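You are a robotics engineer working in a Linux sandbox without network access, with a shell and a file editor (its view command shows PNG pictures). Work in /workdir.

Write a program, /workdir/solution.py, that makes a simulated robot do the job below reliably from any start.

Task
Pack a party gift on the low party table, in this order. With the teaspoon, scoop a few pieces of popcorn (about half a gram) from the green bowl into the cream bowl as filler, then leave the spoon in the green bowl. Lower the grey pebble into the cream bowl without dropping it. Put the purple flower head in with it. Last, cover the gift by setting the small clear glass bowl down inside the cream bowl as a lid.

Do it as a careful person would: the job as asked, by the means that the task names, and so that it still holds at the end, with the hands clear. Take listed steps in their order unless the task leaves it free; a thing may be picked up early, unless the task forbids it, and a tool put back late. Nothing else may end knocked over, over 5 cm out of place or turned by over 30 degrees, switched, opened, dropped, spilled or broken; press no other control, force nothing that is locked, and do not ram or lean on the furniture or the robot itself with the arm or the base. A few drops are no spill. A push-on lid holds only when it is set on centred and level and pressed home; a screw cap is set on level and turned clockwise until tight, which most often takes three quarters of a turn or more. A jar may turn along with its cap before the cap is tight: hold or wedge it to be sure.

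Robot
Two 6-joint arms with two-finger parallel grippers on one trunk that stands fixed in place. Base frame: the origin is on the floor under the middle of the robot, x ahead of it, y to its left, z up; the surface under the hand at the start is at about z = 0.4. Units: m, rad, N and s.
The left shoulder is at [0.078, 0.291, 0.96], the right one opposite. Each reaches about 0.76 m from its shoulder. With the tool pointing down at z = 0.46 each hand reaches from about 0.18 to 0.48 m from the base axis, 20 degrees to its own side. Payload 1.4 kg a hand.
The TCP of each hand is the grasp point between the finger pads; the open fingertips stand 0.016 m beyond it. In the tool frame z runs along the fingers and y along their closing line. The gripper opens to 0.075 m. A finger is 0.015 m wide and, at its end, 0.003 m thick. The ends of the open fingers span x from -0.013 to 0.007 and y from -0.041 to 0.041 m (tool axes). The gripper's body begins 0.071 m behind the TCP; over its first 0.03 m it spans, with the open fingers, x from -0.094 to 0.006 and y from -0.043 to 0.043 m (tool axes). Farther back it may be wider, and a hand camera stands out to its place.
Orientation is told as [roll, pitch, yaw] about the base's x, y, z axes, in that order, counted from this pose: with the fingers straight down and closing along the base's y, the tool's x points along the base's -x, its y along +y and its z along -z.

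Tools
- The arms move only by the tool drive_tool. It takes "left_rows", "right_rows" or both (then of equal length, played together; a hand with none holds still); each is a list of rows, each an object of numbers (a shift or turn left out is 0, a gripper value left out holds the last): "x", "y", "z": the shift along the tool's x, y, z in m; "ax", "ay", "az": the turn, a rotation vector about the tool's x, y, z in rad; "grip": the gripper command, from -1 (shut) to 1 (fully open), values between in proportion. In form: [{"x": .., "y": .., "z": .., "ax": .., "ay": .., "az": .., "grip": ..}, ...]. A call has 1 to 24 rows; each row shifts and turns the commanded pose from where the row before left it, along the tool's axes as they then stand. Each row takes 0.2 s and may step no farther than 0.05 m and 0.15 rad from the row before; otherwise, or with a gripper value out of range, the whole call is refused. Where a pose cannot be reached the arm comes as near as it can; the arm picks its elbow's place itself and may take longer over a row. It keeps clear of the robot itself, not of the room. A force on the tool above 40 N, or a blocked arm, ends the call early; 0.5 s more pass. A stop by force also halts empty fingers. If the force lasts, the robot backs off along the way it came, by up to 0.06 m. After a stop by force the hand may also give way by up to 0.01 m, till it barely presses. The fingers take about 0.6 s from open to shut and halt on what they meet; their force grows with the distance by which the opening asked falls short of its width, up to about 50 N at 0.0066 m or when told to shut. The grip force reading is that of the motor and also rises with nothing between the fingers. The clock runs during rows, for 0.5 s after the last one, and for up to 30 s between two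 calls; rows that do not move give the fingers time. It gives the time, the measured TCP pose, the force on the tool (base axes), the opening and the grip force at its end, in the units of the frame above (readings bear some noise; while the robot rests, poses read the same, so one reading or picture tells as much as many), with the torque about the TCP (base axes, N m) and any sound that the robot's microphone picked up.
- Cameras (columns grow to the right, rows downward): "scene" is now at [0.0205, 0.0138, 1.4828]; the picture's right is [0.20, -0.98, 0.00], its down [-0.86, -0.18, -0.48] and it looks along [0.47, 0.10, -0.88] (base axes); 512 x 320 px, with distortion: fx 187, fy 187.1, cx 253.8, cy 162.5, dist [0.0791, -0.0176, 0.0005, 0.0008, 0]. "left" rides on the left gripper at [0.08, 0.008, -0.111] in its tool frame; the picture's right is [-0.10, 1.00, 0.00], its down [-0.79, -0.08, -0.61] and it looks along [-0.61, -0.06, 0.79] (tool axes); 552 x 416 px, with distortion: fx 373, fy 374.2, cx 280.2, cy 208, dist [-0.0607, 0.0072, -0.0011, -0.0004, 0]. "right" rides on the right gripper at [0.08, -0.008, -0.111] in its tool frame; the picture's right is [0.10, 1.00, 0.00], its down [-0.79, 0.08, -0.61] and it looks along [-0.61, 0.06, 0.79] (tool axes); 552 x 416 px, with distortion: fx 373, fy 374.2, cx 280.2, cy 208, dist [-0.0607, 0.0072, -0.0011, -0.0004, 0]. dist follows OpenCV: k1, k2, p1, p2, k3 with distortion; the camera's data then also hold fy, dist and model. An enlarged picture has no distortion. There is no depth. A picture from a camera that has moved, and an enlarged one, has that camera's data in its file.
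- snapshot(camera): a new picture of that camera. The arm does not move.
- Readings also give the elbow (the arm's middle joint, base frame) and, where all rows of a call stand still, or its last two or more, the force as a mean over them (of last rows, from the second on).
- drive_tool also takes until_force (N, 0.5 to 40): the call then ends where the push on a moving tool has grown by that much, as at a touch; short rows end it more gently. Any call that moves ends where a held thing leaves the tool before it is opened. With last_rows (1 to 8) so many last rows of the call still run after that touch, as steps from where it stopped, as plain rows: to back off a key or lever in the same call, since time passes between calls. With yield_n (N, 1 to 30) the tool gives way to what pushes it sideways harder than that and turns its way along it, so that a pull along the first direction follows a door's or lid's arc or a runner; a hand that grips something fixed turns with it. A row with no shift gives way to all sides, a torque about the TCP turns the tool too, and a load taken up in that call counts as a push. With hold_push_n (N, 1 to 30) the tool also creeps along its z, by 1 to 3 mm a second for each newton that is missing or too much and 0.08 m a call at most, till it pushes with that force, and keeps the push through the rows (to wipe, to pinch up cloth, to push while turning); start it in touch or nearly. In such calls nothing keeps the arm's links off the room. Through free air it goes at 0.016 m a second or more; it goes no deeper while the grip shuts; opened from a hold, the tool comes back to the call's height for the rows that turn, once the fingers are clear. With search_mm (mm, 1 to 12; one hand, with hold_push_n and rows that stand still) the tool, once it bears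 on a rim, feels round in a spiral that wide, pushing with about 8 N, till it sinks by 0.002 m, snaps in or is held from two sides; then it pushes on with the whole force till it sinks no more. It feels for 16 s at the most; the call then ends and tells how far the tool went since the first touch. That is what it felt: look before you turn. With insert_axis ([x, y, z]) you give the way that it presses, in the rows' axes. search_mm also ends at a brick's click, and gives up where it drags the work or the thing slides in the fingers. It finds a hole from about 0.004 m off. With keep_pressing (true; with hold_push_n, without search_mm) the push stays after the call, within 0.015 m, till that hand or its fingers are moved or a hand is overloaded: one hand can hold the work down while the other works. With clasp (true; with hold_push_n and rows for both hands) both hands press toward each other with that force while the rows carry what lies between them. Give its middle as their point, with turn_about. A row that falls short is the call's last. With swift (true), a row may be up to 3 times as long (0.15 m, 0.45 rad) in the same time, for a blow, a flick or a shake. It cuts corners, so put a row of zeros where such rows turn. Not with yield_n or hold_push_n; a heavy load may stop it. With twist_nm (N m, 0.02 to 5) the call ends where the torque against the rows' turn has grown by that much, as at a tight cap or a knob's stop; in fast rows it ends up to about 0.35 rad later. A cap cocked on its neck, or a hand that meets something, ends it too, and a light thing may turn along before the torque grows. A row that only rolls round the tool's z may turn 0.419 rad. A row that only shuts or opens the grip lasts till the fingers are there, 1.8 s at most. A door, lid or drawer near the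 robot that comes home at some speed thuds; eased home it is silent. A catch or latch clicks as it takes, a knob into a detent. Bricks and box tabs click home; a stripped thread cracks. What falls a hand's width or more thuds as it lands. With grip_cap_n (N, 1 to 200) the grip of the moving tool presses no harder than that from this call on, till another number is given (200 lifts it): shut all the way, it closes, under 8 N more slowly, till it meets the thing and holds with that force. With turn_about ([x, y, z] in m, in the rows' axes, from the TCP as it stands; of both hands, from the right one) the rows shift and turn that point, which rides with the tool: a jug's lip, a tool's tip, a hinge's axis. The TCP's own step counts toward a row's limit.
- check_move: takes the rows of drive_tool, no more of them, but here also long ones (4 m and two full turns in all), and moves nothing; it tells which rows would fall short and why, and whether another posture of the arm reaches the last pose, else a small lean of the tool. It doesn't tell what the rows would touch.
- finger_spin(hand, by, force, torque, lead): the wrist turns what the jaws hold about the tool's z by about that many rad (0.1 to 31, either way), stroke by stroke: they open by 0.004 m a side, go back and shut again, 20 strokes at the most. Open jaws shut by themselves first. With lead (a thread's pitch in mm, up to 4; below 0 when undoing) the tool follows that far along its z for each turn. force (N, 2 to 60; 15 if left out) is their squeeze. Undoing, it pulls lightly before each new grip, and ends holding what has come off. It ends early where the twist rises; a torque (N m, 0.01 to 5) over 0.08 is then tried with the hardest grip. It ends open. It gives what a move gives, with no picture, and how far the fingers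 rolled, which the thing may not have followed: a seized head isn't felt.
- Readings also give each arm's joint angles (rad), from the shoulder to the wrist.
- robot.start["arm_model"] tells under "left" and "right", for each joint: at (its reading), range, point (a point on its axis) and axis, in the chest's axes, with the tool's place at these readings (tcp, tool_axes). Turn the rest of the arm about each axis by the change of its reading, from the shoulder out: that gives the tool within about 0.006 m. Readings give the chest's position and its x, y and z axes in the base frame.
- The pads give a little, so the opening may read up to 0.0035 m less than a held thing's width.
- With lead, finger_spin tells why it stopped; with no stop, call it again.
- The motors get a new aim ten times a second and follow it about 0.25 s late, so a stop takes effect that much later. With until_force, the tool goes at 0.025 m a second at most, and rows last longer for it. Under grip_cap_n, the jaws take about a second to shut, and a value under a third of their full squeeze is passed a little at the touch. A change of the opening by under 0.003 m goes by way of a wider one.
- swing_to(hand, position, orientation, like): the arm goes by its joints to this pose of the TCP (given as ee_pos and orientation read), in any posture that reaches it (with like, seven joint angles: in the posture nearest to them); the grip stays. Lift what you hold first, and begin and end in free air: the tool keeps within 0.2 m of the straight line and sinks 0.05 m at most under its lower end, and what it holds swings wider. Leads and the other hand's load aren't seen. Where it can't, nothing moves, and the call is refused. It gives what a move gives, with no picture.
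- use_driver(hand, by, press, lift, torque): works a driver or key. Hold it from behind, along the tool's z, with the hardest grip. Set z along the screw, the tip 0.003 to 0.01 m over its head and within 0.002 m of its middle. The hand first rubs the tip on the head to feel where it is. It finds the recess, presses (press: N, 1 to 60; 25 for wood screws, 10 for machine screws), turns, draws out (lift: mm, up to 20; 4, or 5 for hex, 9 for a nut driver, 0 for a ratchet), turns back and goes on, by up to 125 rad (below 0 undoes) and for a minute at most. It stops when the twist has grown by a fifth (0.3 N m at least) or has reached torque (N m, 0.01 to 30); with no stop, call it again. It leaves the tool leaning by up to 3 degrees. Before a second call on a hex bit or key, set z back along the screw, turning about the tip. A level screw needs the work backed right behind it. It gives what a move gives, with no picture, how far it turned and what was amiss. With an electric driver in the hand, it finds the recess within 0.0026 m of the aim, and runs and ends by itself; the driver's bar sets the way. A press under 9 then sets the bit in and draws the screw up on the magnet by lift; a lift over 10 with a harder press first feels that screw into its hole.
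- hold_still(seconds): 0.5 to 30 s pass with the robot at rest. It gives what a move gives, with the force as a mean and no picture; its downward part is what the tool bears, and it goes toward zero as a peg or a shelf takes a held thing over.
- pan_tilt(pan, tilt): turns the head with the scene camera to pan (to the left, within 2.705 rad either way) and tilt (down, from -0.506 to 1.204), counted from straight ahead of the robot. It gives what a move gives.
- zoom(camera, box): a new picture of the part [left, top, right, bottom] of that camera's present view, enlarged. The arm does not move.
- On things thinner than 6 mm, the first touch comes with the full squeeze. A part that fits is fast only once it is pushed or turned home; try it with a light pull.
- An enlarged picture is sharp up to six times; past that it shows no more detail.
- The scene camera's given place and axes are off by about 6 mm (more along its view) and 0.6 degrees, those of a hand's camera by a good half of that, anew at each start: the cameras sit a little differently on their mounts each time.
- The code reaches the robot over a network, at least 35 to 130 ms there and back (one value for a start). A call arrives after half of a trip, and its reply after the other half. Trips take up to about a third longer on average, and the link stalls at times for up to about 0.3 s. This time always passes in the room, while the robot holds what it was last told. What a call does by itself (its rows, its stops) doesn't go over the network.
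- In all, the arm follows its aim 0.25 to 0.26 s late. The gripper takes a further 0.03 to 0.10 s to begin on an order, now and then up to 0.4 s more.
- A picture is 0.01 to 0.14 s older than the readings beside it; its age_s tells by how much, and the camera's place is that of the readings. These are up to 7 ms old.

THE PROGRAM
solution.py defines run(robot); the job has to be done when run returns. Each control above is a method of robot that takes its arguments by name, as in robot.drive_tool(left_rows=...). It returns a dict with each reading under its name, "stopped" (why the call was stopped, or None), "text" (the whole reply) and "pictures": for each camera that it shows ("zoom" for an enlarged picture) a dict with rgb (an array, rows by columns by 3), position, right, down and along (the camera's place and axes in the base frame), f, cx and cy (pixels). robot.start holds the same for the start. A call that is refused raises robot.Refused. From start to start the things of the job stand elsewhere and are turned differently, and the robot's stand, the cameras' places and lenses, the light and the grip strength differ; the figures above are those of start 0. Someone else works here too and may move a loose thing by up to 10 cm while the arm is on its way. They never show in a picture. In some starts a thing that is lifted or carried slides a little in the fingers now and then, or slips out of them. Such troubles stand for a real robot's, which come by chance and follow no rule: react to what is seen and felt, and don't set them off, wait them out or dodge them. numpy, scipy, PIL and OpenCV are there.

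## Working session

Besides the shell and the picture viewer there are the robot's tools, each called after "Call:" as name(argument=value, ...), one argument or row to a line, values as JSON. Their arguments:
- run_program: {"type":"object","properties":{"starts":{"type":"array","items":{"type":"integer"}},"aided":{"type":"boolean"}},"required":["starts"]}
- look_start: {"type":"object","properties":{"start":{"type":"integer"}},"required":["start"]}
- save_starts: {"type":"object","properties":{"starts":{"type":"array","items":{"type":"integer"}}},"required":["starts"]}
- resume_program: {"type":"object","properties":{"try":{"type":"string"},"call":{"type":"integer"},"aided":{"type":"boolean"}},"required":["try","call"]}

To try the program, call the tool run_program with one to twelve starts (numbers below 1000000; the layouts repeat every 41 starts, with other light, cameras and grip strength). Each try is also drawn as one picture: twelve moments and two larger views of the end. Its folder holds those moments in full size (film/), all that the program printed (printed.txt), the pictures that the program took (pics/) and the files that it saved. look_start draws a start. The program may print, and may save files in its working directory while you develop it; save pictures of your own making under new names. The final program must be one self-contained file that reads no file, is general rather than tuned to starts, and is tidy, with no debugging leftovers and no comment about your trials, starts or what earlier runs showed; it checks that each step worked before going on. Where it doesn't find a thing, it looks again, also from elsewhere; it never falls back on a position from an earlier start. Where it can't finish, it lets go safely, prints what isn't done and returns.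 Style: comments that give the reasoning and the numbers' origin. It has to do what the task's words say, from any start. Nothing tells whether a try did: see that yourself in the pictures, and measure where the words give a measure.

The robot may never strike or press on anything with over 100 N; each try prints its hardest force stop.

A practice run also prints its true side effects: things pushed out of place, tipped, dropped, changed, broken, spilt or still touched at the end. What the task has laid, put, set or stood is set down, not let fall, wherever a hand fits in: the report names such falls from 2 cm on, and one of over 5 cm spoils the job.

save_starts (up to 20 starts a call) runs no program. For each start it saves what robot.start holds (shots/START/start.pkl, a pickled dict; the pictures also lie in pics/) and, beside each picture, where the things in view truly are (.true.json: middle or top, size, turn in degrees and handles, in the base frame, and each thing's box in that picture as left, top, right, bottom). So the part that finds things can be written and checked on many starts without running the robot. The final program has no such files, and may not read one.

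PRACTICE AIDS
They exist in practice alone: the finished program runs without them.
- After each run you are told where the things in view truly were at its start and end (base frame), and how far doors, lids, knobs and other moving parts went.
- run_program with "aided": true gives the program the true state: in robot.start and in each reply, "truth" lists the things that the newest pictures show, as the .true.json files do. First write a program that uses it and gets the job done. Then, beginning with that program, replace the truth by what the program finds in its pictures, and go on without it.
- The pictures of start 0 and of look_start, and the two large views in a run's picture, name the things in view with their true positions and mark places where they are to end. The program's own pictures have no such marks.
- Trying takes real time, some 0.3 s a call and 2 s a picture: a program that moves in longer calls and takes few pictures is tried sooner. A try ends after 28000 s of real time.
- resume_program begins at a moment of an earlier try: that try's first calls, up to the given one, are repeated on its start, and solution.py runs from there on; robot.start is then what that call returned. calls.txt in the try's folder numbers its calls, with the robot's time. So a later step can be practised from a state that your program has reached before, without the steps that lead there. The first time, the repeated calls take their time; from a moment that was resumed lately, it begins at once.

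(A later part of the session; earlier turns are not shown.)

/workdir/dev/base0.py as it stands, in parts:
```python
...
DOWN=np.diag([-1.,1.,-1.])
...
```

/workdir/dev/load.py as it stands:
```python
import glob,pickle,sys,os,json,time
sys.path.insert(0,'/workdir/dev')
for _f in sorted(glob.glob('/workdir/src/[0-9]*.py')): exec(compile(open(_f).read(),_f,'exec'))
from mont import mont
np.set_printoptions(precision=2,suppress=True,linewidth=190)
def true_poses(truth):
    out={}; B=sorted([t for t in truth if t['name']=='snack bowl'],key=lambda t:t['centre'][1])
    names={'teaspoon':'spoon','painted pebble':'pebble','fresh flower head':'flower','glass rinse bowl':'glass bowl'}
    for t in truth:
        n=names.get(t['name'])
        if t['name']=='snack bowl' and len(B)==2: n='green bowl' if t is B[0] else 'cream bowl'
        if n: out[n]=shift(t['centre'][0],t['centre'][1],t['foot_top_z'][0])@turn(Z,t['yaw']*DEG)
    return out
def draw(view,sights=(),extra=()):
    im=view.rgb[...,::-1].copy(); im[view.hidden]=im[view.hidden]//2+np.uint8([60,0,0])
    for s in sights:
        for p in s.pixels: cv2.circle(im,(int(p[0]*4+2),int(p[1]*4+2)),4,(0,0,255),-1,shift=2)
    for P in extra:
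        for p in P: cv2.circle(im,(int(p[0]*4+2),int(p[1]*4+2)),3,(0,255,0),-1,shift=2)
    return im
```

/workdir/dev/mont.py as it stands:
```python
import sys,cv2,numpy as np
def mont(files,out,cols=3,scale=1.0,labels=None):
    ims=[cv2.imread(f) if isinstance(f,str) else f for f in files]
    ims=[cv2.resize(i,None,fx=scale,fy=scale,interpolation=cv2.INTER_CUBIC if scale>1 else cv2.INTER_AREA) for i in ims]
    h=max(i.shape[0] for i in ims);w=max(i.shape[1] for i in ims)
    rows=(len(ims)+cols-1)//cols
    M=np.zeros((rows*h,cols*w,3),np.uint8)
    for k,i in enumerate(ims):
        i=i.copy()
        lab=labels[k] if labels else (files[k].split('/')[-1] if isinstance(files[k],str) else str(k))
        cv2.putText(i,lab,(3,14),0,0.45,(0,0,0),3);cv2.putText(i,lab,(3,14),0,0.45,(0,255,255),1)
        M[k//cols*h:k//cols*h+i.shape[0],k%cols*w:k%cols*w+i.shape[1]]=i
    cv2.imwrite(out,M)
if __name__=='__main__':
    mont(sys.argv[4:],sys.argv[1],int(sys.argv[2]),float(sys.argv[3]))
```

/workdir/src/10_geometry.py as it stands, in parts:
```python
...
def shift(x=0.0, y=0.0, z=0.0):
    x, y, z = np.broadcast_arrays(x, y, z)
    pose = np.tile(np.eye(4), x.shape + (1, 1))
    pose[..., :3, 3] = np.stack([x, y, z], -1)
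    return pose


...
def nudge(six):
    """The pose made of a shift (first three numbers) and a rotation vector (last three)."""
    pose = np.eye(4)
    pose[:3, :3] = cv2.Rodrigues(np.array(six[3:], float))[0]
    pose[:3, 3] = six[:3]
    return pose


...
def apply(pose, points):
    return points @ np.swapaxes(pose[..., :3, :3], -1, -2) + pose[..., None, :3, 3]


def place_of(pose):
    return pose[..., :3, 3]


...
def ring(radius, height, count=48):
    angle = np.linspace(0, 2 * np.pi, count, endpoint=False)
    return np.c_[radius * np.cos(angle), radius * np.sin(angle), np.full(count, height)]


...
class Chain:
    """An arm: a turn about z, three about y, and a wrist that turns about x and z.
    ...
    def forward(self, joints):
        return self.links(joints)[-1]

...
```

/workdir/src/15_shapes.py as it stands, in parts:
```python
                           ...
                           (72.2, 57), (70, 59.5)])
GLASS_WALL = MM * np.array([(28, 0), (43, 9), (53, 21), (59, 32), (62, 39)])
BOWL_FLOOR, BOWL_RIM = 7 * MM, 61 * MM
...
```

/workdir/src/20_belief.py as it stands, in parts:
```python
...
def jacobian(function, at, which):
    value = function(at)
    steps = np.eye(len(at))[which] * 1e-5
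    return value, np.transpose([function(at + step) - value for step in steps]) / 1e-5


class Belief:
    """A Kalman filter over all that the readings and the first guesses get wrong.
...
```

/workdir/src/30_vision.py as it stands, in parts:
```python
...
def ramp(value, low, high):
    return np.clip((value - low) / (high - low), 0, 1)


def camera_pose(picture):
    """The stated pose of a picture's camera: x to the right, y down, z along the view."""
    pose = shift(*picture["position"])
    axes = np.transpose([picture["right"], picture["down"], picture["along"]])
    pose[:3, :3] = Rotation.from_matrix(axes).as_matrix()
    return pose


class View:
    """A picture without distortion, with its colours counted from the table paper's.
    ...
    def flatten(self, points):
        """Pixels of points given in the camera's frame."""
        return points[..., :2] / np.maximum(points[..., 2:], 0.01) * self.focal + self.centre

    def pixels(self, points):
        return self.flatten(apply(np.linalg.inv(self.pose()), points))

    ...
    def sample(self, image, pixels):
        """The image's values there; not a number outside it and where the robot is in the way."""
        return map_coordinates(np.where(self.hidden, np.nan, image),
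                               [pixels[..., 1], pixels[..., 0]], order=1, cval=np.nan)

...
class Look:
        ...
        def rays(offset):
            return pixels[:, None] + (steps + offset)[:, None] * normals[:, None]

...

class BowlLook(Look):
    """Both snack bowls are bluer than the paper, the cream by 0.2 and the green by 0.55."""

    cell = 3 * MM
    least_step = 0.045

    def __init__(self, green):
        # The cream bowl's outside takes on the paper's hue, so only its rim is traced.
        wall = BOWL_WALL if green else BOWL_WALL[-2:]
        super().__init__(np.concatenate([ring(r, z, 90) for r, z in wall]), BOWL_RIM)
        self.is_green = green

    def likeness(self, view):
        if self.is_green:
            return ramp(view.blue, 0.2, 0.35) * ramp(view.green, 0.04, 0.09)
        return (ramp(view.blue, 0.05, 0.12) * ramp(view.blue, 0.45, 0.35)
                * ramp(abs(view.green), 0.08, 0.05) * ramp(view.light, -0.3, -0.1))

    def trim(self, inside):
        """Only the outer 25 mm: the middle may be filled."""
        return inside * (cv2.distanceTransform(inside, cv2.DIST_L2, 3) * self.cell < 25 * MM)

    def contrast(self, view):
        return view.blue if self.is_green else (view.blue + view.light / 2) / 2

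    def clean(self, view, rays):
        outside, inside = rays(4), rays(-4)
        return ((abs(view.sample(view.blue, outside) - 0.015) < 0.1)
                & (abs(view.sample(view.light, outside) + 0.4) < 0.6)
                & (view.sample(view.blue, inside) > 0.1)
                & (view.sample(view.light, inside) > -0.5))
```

View /tmp/m.png

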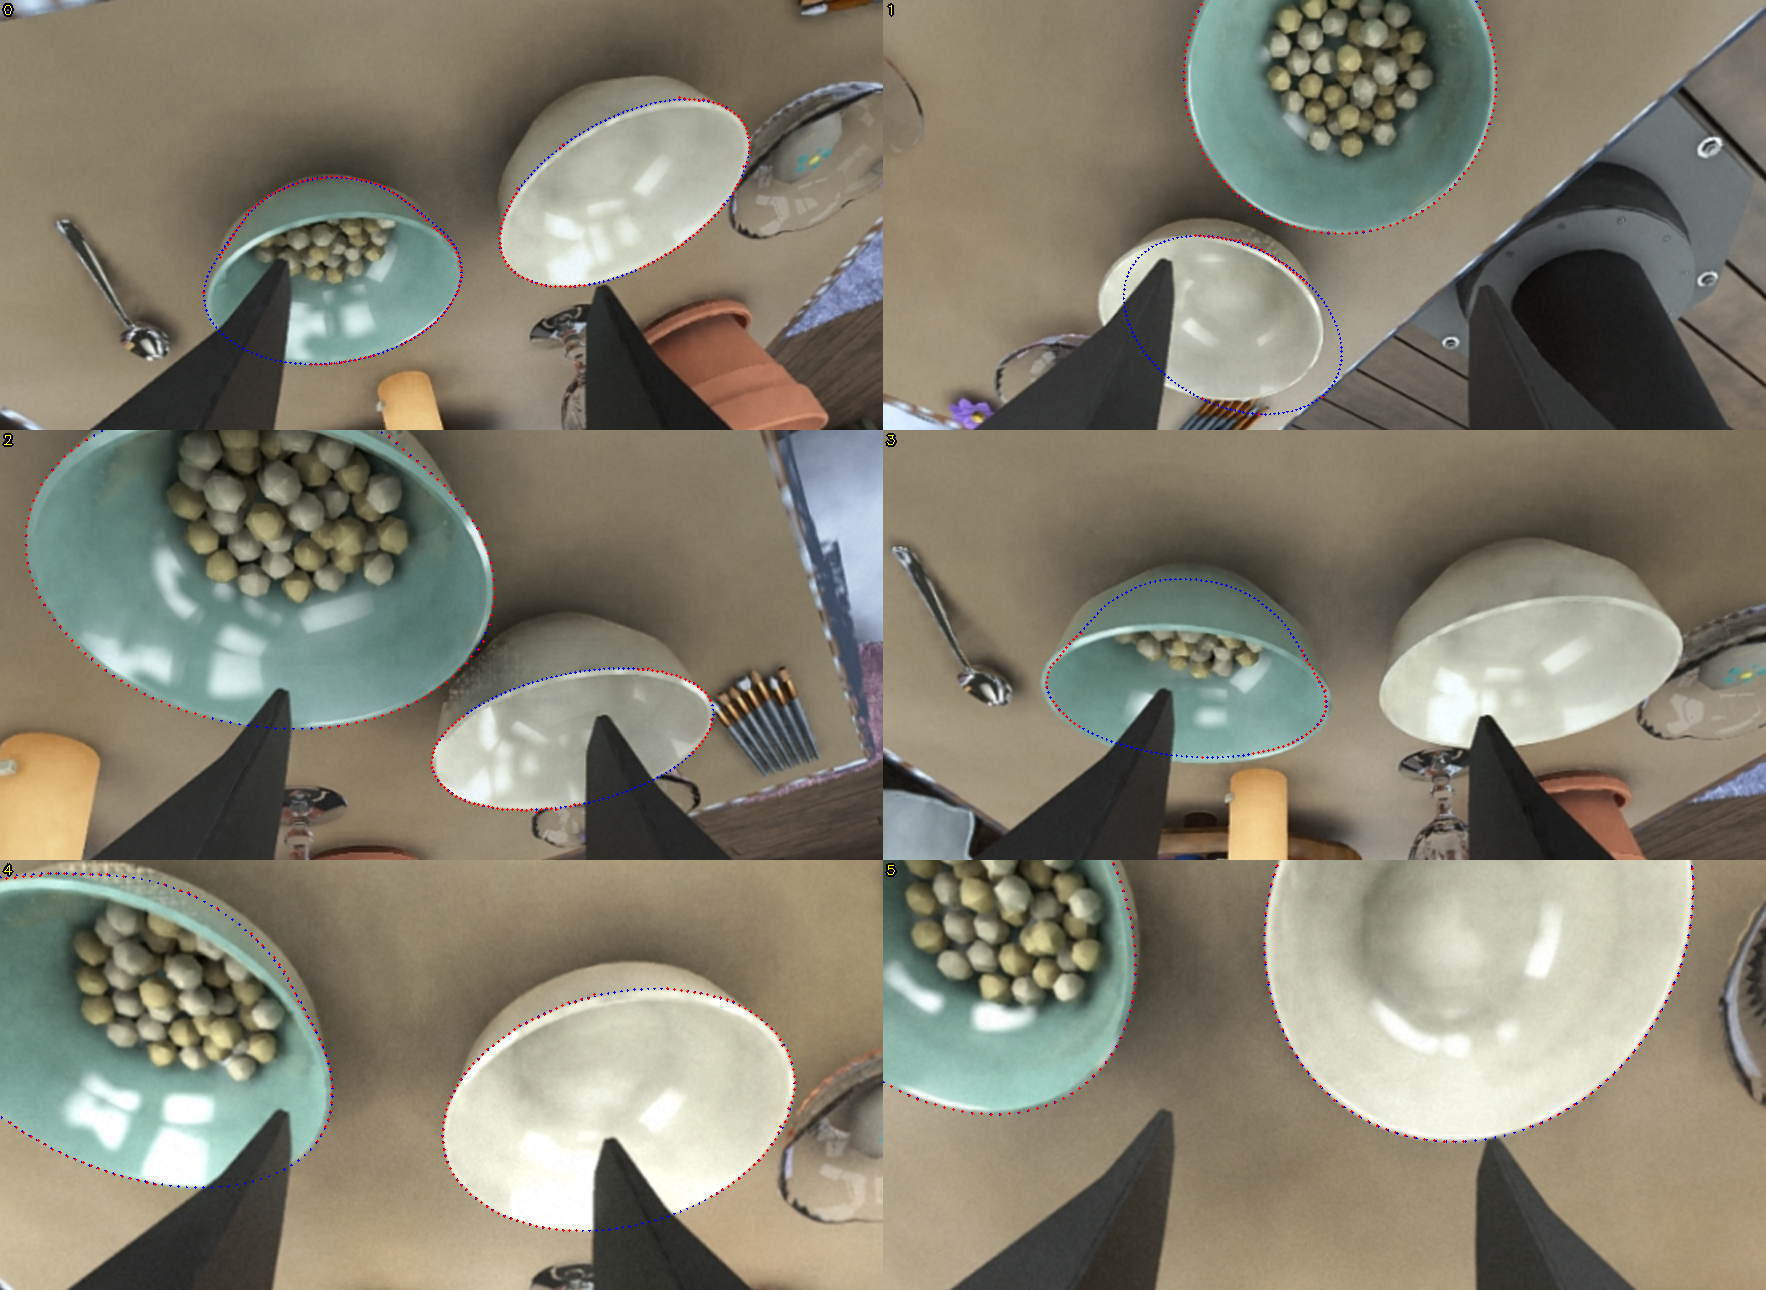

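```bash
cd /workdir && python3 - <<'E'
s=open('src/30_vision.py').read()
i=s.index('class BowlLook')
s=s[:i]+'''class BowlLook(Look):
    """Both snack bowls are bluer than the paper, the cream by 0.2 and the green by 0.55.

    Their glazed outsides mirror the paper, so it is the bright rim that is traced.
    """

    cell = 3 * MM
    least_step = 0.08

    def __init__(self, green):
        super().__init__(np.concatenate([ring(r, z, 90) for r, z in BOWL_LIP]), BOWL_RIM)
        self.is_green = green

    def likeness(self, view):
        if self.is_green:
            return ramp(view.blue, 0.2, 0.35) * ramp(view.green, 0.04, 0.09)
        return (ramp(view.blue, 0.05, 0.12) * ramp(view.blue, 0.45, 0.35)
                * ramp(abs(view.green), 0.08, 0.05) * ramp(view.light, -0.3, -0.1))

    def trim(self, inside):
        """Only the outer 25 mm: the middle may be filled."""
        return inside * (cv2.distanceTransform(inside, cv2.DIST_L2, 3) * self.cell < 25 * MM)

    def contrast(self, view):
        return view.blue + np.maximum(view.light, -0.6) / 2

    def clean(self, view, rays):
        inside = rays(-2.5)
        return (view.sample(view.blue, inside) > 0.07) & (view.sample(view.light, inside) > -0.3)


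'''
open('src/30_vision.py','w').write(s)
s=open('src/15_shapes.py').read()
s=s.replace("GLASS_WALL =","BOWL_LIP = MM * np.array([(72.2, 57), (71.6, 58.7), (70, 59.5)])\nGLASS_WALL =")
open('src/15_shapes.py','w').write(s)
E
python3 /tmp/t2.py | awk 'NR%4==0 || /^005/';  python3 /tmp/t3.py | grep -A1 ^005; cat > /tmp/t6.py <<'E'
exec(open('/workdir/dev/load.py').read())
from scipy.optimize import least_squares
SG=pickle.load(open('/tmp/sight.pkl','rb'))
# refit lip rings (r,z) jointly with free per-view poses, truth fixed
for run,D in SG.items():
    st,log=pickle.load(open(f'runs/{run}/log.pkl','rb')); TP={k:shift(*place_of(v)) for k,v in true_poses(st['truth']).items()}; ch={h:Chain(st,h) for h in ARMS}
    views=[]
    for d in D:
        if d[0]=='scene': continue
        if views and views[-1][0][0]==d[0] and np.allclose(views[-1][0][6][d[0]],d[6][d[0]]): views[-1].append(d)
        else: views.append([d])
    views=[v for v in views if len(v)==2]
    H=np.diag(np.full(6,1*MM)**-2);g=np.zeros(6)
    for v in views:
        def res(z):
            out=[]
            for c,n,P,N,U,noise,j,mount,f,cen in v:
                r=np.linalg.norm(P[:,:2],axis=1); zz=P[:,2]
                dr=np.interp(zz,BOWL_LIP[:,1],z[6:9]); dz=np.interp(zz,BOWL_LIP[:,1],z[9:12])
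                P=np.c_[P[:,:2]*(1+dr/r)[:,None],zz+dz]
                C=ch[c].forward(j[c])@mount@nudge(z[:6]); p=apply(np.linalg.inv(C)@TP[n],P); out.append(np.sum((p[:,:2]/p[:,2:]*f+cen-U)*N,1)/noise)
            return np.concatenate(out)
        f=least_squares(lambda z:res(np.r_[z,np.zeros(6)]),np.zeros(6),x_scale=.01)
        r,J=jacobian(res,np.r_[f.x,np.zeros(6)],range(12)); Hh=J.T@J; K=Hh[6:,:6]@np.linalg.inv(Hh[:6,:6]); H+=Hh[6:,6:]-K@Hh[:6,6:]; gg=J.T@r; g+=gg[6:]-K@gg[:6]
    print(run,len(views),-np.linalg.solve(H,g)*1e3,np.sqrt(np.diag(np.linalg.inv(H)))*1e3)
E
python3 /tmp/t6.py
```

```text
005_start0 [array([-5.15,  0.58, -0.27]), array([-4.69,  0.71,  0.22])] [-0.54  0.39 -0.04  0.97 -0.16  4.75] [-0.53  0.53 -0.43  0.88  0.19  1.04]
s  | g 0.08 | c 0.61 sh 0.65 1.00 ok chi 1 d [-0.2  0.1  0.5  0.1  0. ] 0.16s
r  | g 0.51 sh 0.55 1.00 ok chi 1 d [ 4.1  1.3 -2.7  0.1 -0.5] | c 0.64 sh 0.94 0.97 ok chi 2 d [-0.  -0.1  1.2  0.4  0. ] 0.38s
r  | g 0.56 sh 0.61 1.00 ok chi 2 d [ 2.3 -1.6  0.2 -0.1 -0.2] | c 0.56 sh 0.84 0.98 ok chi 3 d [-0.  -0.   0.1  0.   0. ] 0.21s
r  | g 0.44 sh 0.68 1.00 ok chi 3 d [ 0.1 -3.  -2.2 -0.1  0. ] | c 0.62 sh 0.86 0.94 ok chi 5 d [-0.2  0.1  0.4  0.1 -0.1] 0.17s
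r  | g 0.42 sh 0.89 1.00 ok chi 4 d [-0.3  2.3  0.4  0.1  0. ] | c 0.52 sh 0.72 1.00 ok chi 2 d [-0.1 -0.   0.1 -0.  -0. ] 0.30s
r  | g 0.53 sh 0.85 0.55 ok chi 39 d [-1.6  3.2  1.5  0.3 -0.4] | c 0.66 sh 0.89 1.00 ok chi 6 d [1.4 0.2 0.6 0.2 0.2] 0.34s
l  | g 0.21 | c 0.83 sh 0.94 1.00 ok chi 1 d [ 24.6 -12.3  12.3  -1.4  -2.9] 0.26s
l  | g 0.10 | c 0.81 sh 0.89 1.00 ok chi 2 d [ 0.  -3.2  1.  -0.2 -0.1] 0.15s
l  | g 0.23 | c 0.54 sh 0.80 0.97 ok chi 2 d [-0.7 -0.2  0.8 -0.  -0.1] 0.14s
l  | g 0.25 | c 0.81 sh 0.91 1.00 ok chi 1 d [-0.8  0.5 -1.   0.1  0.1] 0.13s
l  | g 0.28 | c 0.81 sh 0.91 1.00 ok chi 2 d [-2.  -1.5 -0.4 -0.1  0.1] 0.13s
l  | g 0.17 | c 0.73 sh 0.80 1.00 ok chi 1 d [ 0.7  0.   0.7 -0.  -0. ] 0.14s
005_start2 [array([-14.69,   3.34,  -0.34]), array([-16.03,   3.53,   0.38])] [-0.68  0.49  0.15  3.26 -0.46 -1.47] [-0.43 -0.04  1.15  1.82 -0.66 -1.51]
005_start5 [array([ 2.9 ,  3.12, -0.11]), array([-0.55,  4.12,  0.14])] [-0.61 -0.28  0.82 -0.67  0.15  0.33] [ 0.91 -0.77  1.35 -3.21  0.47 -2.76]
005_start0 left 22 dq [-0.67  0.78 -0.76  1.03 -0.03  4.9 ] cam [-1.29  0.65 -2.78] [ 0.27 -0.04 -0.17]
   give [(0.03, 483), (0.06, 359), (0.12, 360), (0.25, 415), (0.5, 497)]
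--
005_start0 right 21 dq [-1.79  0.28  0.09 -0.   -0.8   0.12] cam [5.06 2.29 3.29] [ 0.48 -0.89 -0.87]
   give [(0.03, 2105), (0.06, 1083), (0.12, 732), (0.25, 648), (0.5, 694)]
--
005_start2 left 22 dq [-0.83  0.25 -1.43  3.8  -0.24 -1.8 ] cam [-0.45 -6.63  4.09] [-0.52  0.23  0.26]
   give [(0.03, 990), (0.06, 636), (0.12, 524), (0.25, 503), (0.5, 544)]
--
005_start2 right 22 dq [-1.76 -0.38  0.49  1.91 -0.94 -2.3 ] cam [ 2.93 -5.81  7.85] [ 0.3  -0.18 -0.34]
   give [(0.03, 1517), (0.06, 960), (0.12, 766), (0.25, 744), (0.5, 809)]
--
005_start5 left 19 dq [-0.44 -0.01  0.72 -1.14 -0.25 -0.21] cam [7.34 0.26 0.07] [-0.78  0.33 -0.01]
   give [(0.03, 513), (0.06, 372), (0.12, 358), (0.25, 397), (0.5, 462)]
--
005_start5 right 19 dq [-0.45 -1.62  2.99 -3.9  -0.75 -2.77] cam [ 8.35 -2.19  8.05] [ 0.82 -0.67 -0.94]
   give [(0.03, 4186), (0.06, 1675), (0.12, 887), (0.25, 679), (0.5, 684)]
005_start0 22 [-0.05  0.02  0.19  0.24 -0.19 -0.05] [0.04 0.14 0.93 0.61 0.61 0.65]
005_start2 23 [-0.03  0.04 -0.    0.31 -0.3  -0.01] [0.07 0.14 0.9  0.6  0.6  0.64]
005_start5 18 [-0.03  0.1   0.13  0.43 -0.22 -0.21] [0.06 0.18 0.92 0.61 0.61 0.65]
```

```bash
cd /workdir && cat > src/32_fingers.py <<'E'
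def fingertip(view, guess):
    """The pixel of the dark fingertip near guess, or None where the ground is dark too."""
    left, top = np.int32(guess) - 30
    dark = view.light[top:top + 70, left:left + 60] < -0.65
    _, labels = cv2.connectedComponents(np.uint8(dark))
    rows, columns = np.nonzero(dark & (labels == np.bincount(labels[-1], dark[-1]).argmax()))
    if len(rows) == 0 or rows.min() == 0:
        return None
    # Seen from the camera, the last 20 rows of a finger cover about 340 pixels.
    if not 270 < np.sum(rows < rows.min() + 20) < 420:
        return None
    end = rows < rows.min() + 6
    return np.array([left + columns[end].mean(), top + rows[end].mean()])


E
cat > /tmp/t7.py <<'E'
exec(open('/workdir/dev/load.py').read())
from scipy.optimize import least_squares
D=[];ims=[]
for s in range(40):
    st=pickle.load(open(f'shots/{s}/start.pkl','rb')); ch={h:Chain(st,h) for h in ARMS}; B=Belief(ch)
    J={h:np.array(st[h+'_joint angles'])[JOINTS] for h in ARMS}
    for h in ARMS:
        T=shift(*st[h+'_ee_pos']); T[:3,:3]=Rotation.from_euler('xyz',st[h+'_orientation']).as_matrix()@DOWN[:3,:3]
        mount=np.linalg.inv(T)@camera_pose(st['pictures'][h])
        v=View(st['pictures'][h],h,mount,J,{h:.075 for h in ARMS},B)
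        for sg in(-1,1):
            g=v.flatten(apply(np.linalg.inv(mount),np.array([[.005,sg*.039,.015]])))[0]; u=fingertip(v,g)
            l,t=np.int32(g)-30; im=v.rgb[t:t+70,l:l+60,::-1].copy()
            if u is not None: D.append((h,sg,mount,u,v,s)); im[int(u[1]+.5)-t,int(u[0]+.5)-l]=(0,0,255)
            ims.append(im)
mont(ims[:80],'/tmp/m.png',16,1.6,['']*80)
res=lambda p:np.concatenate([v.flatten(apply(np.linalg.inv(m),np.array([[p[0],sg*p[1],.015]])))[0]-u for h,sg,m,u,v,s in D])
f=least_squares(res,[.005,.039],x_scale=.01); print(len(D),f.x*1e3,f.fun.reshape(-1,2).std(0))
for h in ARMS:
    for sg in(-1,1): k=[d[0]==h and d[1]==sg for d in D]; print(h,sg,sum(k),f.fun.reshape(-1,2)[k].mean(0))
E
python3 /tmp/t7.py
```

```text
58 [ 4.6  39.49] [7.36 7.35]
left -1 16 [-0.09  1.88]
left 1 12 [0.45 3.12]
right -1 10 [ 2.94 -1.48]
right 1 20 [ 1.36 -2.27]
```

View /tmp/m.png

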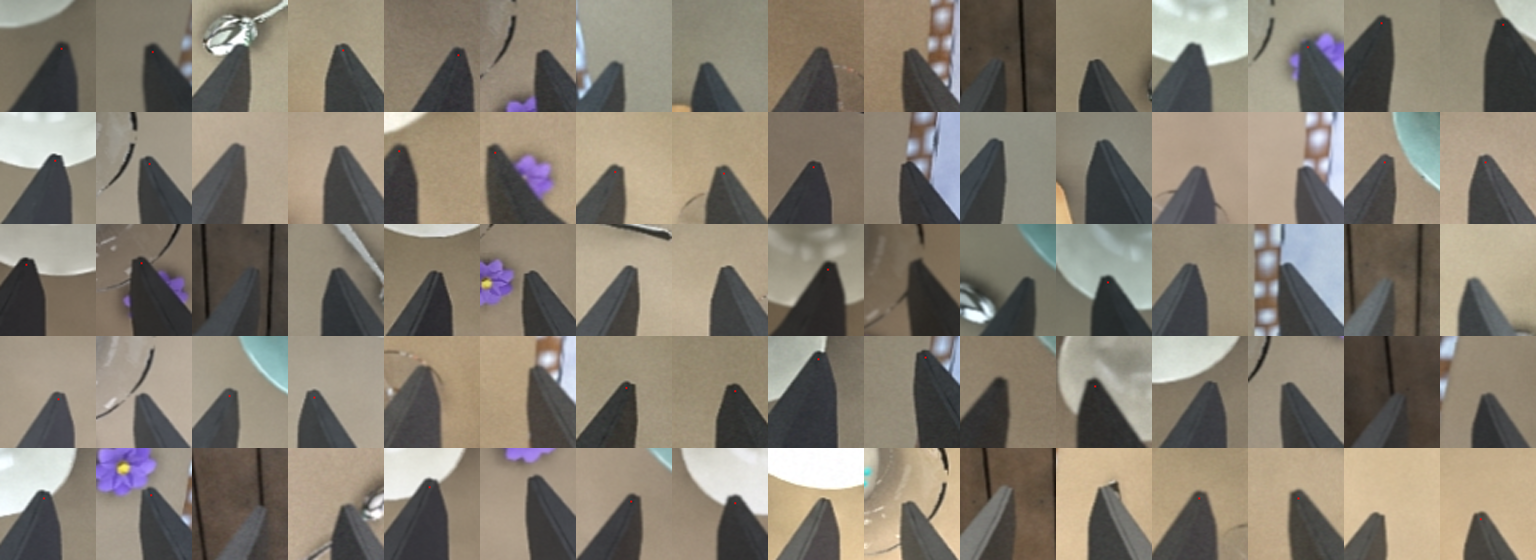

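```bash
cd /workdir && cat > src/32_fingers.py <<'E'
def fingertip(view, guess):
    """The pixel of the fingertip near guess, or None where it does not stand out."""
    left, top = np.int32(guess) - 35
    light, blue = (cv2.blur(m, (2, 2))[top:top + 80, left:left + 70] for m in (view.light, view.blue))
    finger = (light < -0.3) & (blue > 0.15)  # dark grey: bluer than paper, floor and shadows
    _, labels = cv2.connectedComponents(np.uint8(finger))
    rows, columns = np.nonzero(finger & (labels == np.bincount(labels[-1], finger[-1]).argmax()))
    # Seen from the camera, the last 20 rows of a finger cover about 340 pixels.
    if len(rows) == 0 or rows.min() == 0 or not 290 < np.sum(rows < rows.min() + 20) < 400:
        return None
    end = rows < rows.min() + 6
    return np.array([left + columns[end].mean(), top + rows[end].mean()])


E
sed -i 's/cv2.blur(m, (2, 2))\[/m[/' src/32_fingers.py
sed -i 's/^    # Seen from/    AREA.append(np.sum(rows < rows.min() + 20) if len(rows) else 0)\n    # Seen from/' src/32_fingers.py
sed -i 's/^D=\[\];ims=\[\]/D=[];ims=[];AREA=[]/' /tmp/t7.py; cat >> /tmp/t7.py <<'E'
print(np.percentile(AREA,[2,10,25,50,75,90,98]))
R=f.fun.reshape(-1,2); d=[R[i+1]-R[i] for i in range(len(D)-1) if D[i][4] is D[i+1][4]]; print(len(d),np.mean(d,0),np.std(d,0))
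E
python3 /tmp/t7.py; sed -i '/AREA/d' src/32_fingers.py
```

```text
85 [ 5.01 40.12] [7.81 6.42]
left -1 36 [-1.62  0.25]
left 1 13 [0.63 3.14]
right -1 5 [8.91 0.68]
right 1 31 [-0.42 -1.39]
[202.8  237.8  269.   297.5  315.25 329.   363.46]
16 [0.49 0.06] [9.04 1.68]
```

View /tmp/m.png

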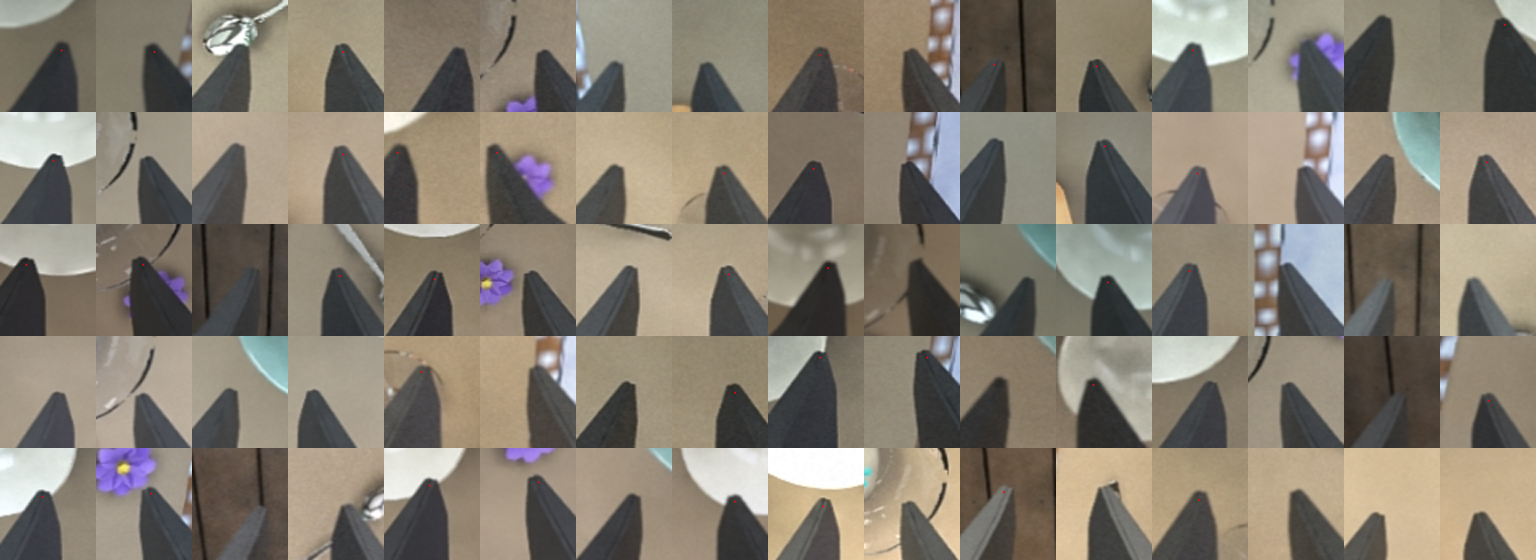

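```bash
cd /workdir && sed -i 's/about 340 pixels/about 300 pixels/; s/290 < np.sum/220 < np.sum/; s/< 400:/< 380:/; s/(blue > 0.15)/(blue > 0.1)/' src/32_fingers.py && sed -i '/AREA,/d' /tmp/t7.py && cat >> /tmp/t7.py <<'E'
for run in('005_start0','005_start2','005_start5'):
    st,log=pickle.load(open(f'runs/{run}/log.pkl','rb')); ch={h:Chain(st,h) for h in ARMS}; B=Belief(ch)
    J=lambda r:{h:np.array(r[h+'_joint angles'])[JOINTS] for h in ARMS}
    for n,T in true_poses(st['truth']).items(): B.put(n,T,ON_TABLE)
    for h in ARMS:
        mount=np.linalg.inv(ch[h].forward(J(st)[h]))@camera_pose(st['pictures'][h])
        V=[View(l[3],h,mount,J(l[4]),{h:.075 for h in ARMS},B) for l in log if l[0]=='snap' and l[1]==h]
        for sg in(-1,1):
            g=V[0].flatten(apply(np.linalg.inv(mount),np.array([[.005,sg*.0395,.015]])))[0]; U=[fingertip(v,g) for v in V]; U=np.array([u for u in U if u is not None])
            print(run,h,sg,len(U),len(V),np.median(U,0)-g,np.percentile(abs(U-np.median(U,0)),[50,90,100],axis=0).T.ravel())
E
python3 /tmp/t7.py
```

```text
155 [ 4.67 39.66] [7.45 6.42]
left -1 40 [-1.41  0.87]
left 1 38 [-0.42  1.17]
right -1 38 [ 1.2  -0.58]
right 1 39 [ 0.29 -1.  ]
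75 [-0.04 -0.03] [6.17 1.05]
005_start0 left -1 21 22 [8.46 0.4 ] [0.07 0.17 0.37 0.07 0.84 2.15]
005_start0 left 1 22 22 [2.51 0.95] [0.33 1.25 2.01 0.7  2.14 2.91]
005_start0 right -1 17 22 [-0.34  1.16] [0.3  0.98 3.74 1.05 2.07 2.71]
005_start0 right 1 16 22 [1.28 0.89] [ 0.12  1.   11.94  0.19  1.13  2.37]
005_start2 left -1 21 22 [1.47 2.56] [0.07 0.34 1.01 0.23 1.05 2.13]
005_start2 left 1 20 22 [-2.57  3.76] [ 0.52  3.98 26.63  0.89  3.91 26.87]
005_start2 right -1 17 22 [-8.62 10.03] [ 0.11  0.78 15.57  0.08  0.94  8.53]
005_start2 right 1 8 22 [-7.14  9.22] [0.07 0.13 0.18 0.08 0.72 0.72]
005_start5 left -1 21 22 [-20.78  -7.25] [0.1  0.38 0.41 0.85 1.23 2.24]
005_start5 left 1 22 22 [-22.41  -7.78] [ 0.36  1.57  4.32  0.51  1.41 23.32]
005_start5 right -1 19 22 [-6.32  6.53] [ 0.22  0.45  4.65  0.79  1.51 11.02]
005_start5 right 1 17 22 [-0.53  6.44] [0.13 0.75 1.   0.15 0.86 1.06]
```

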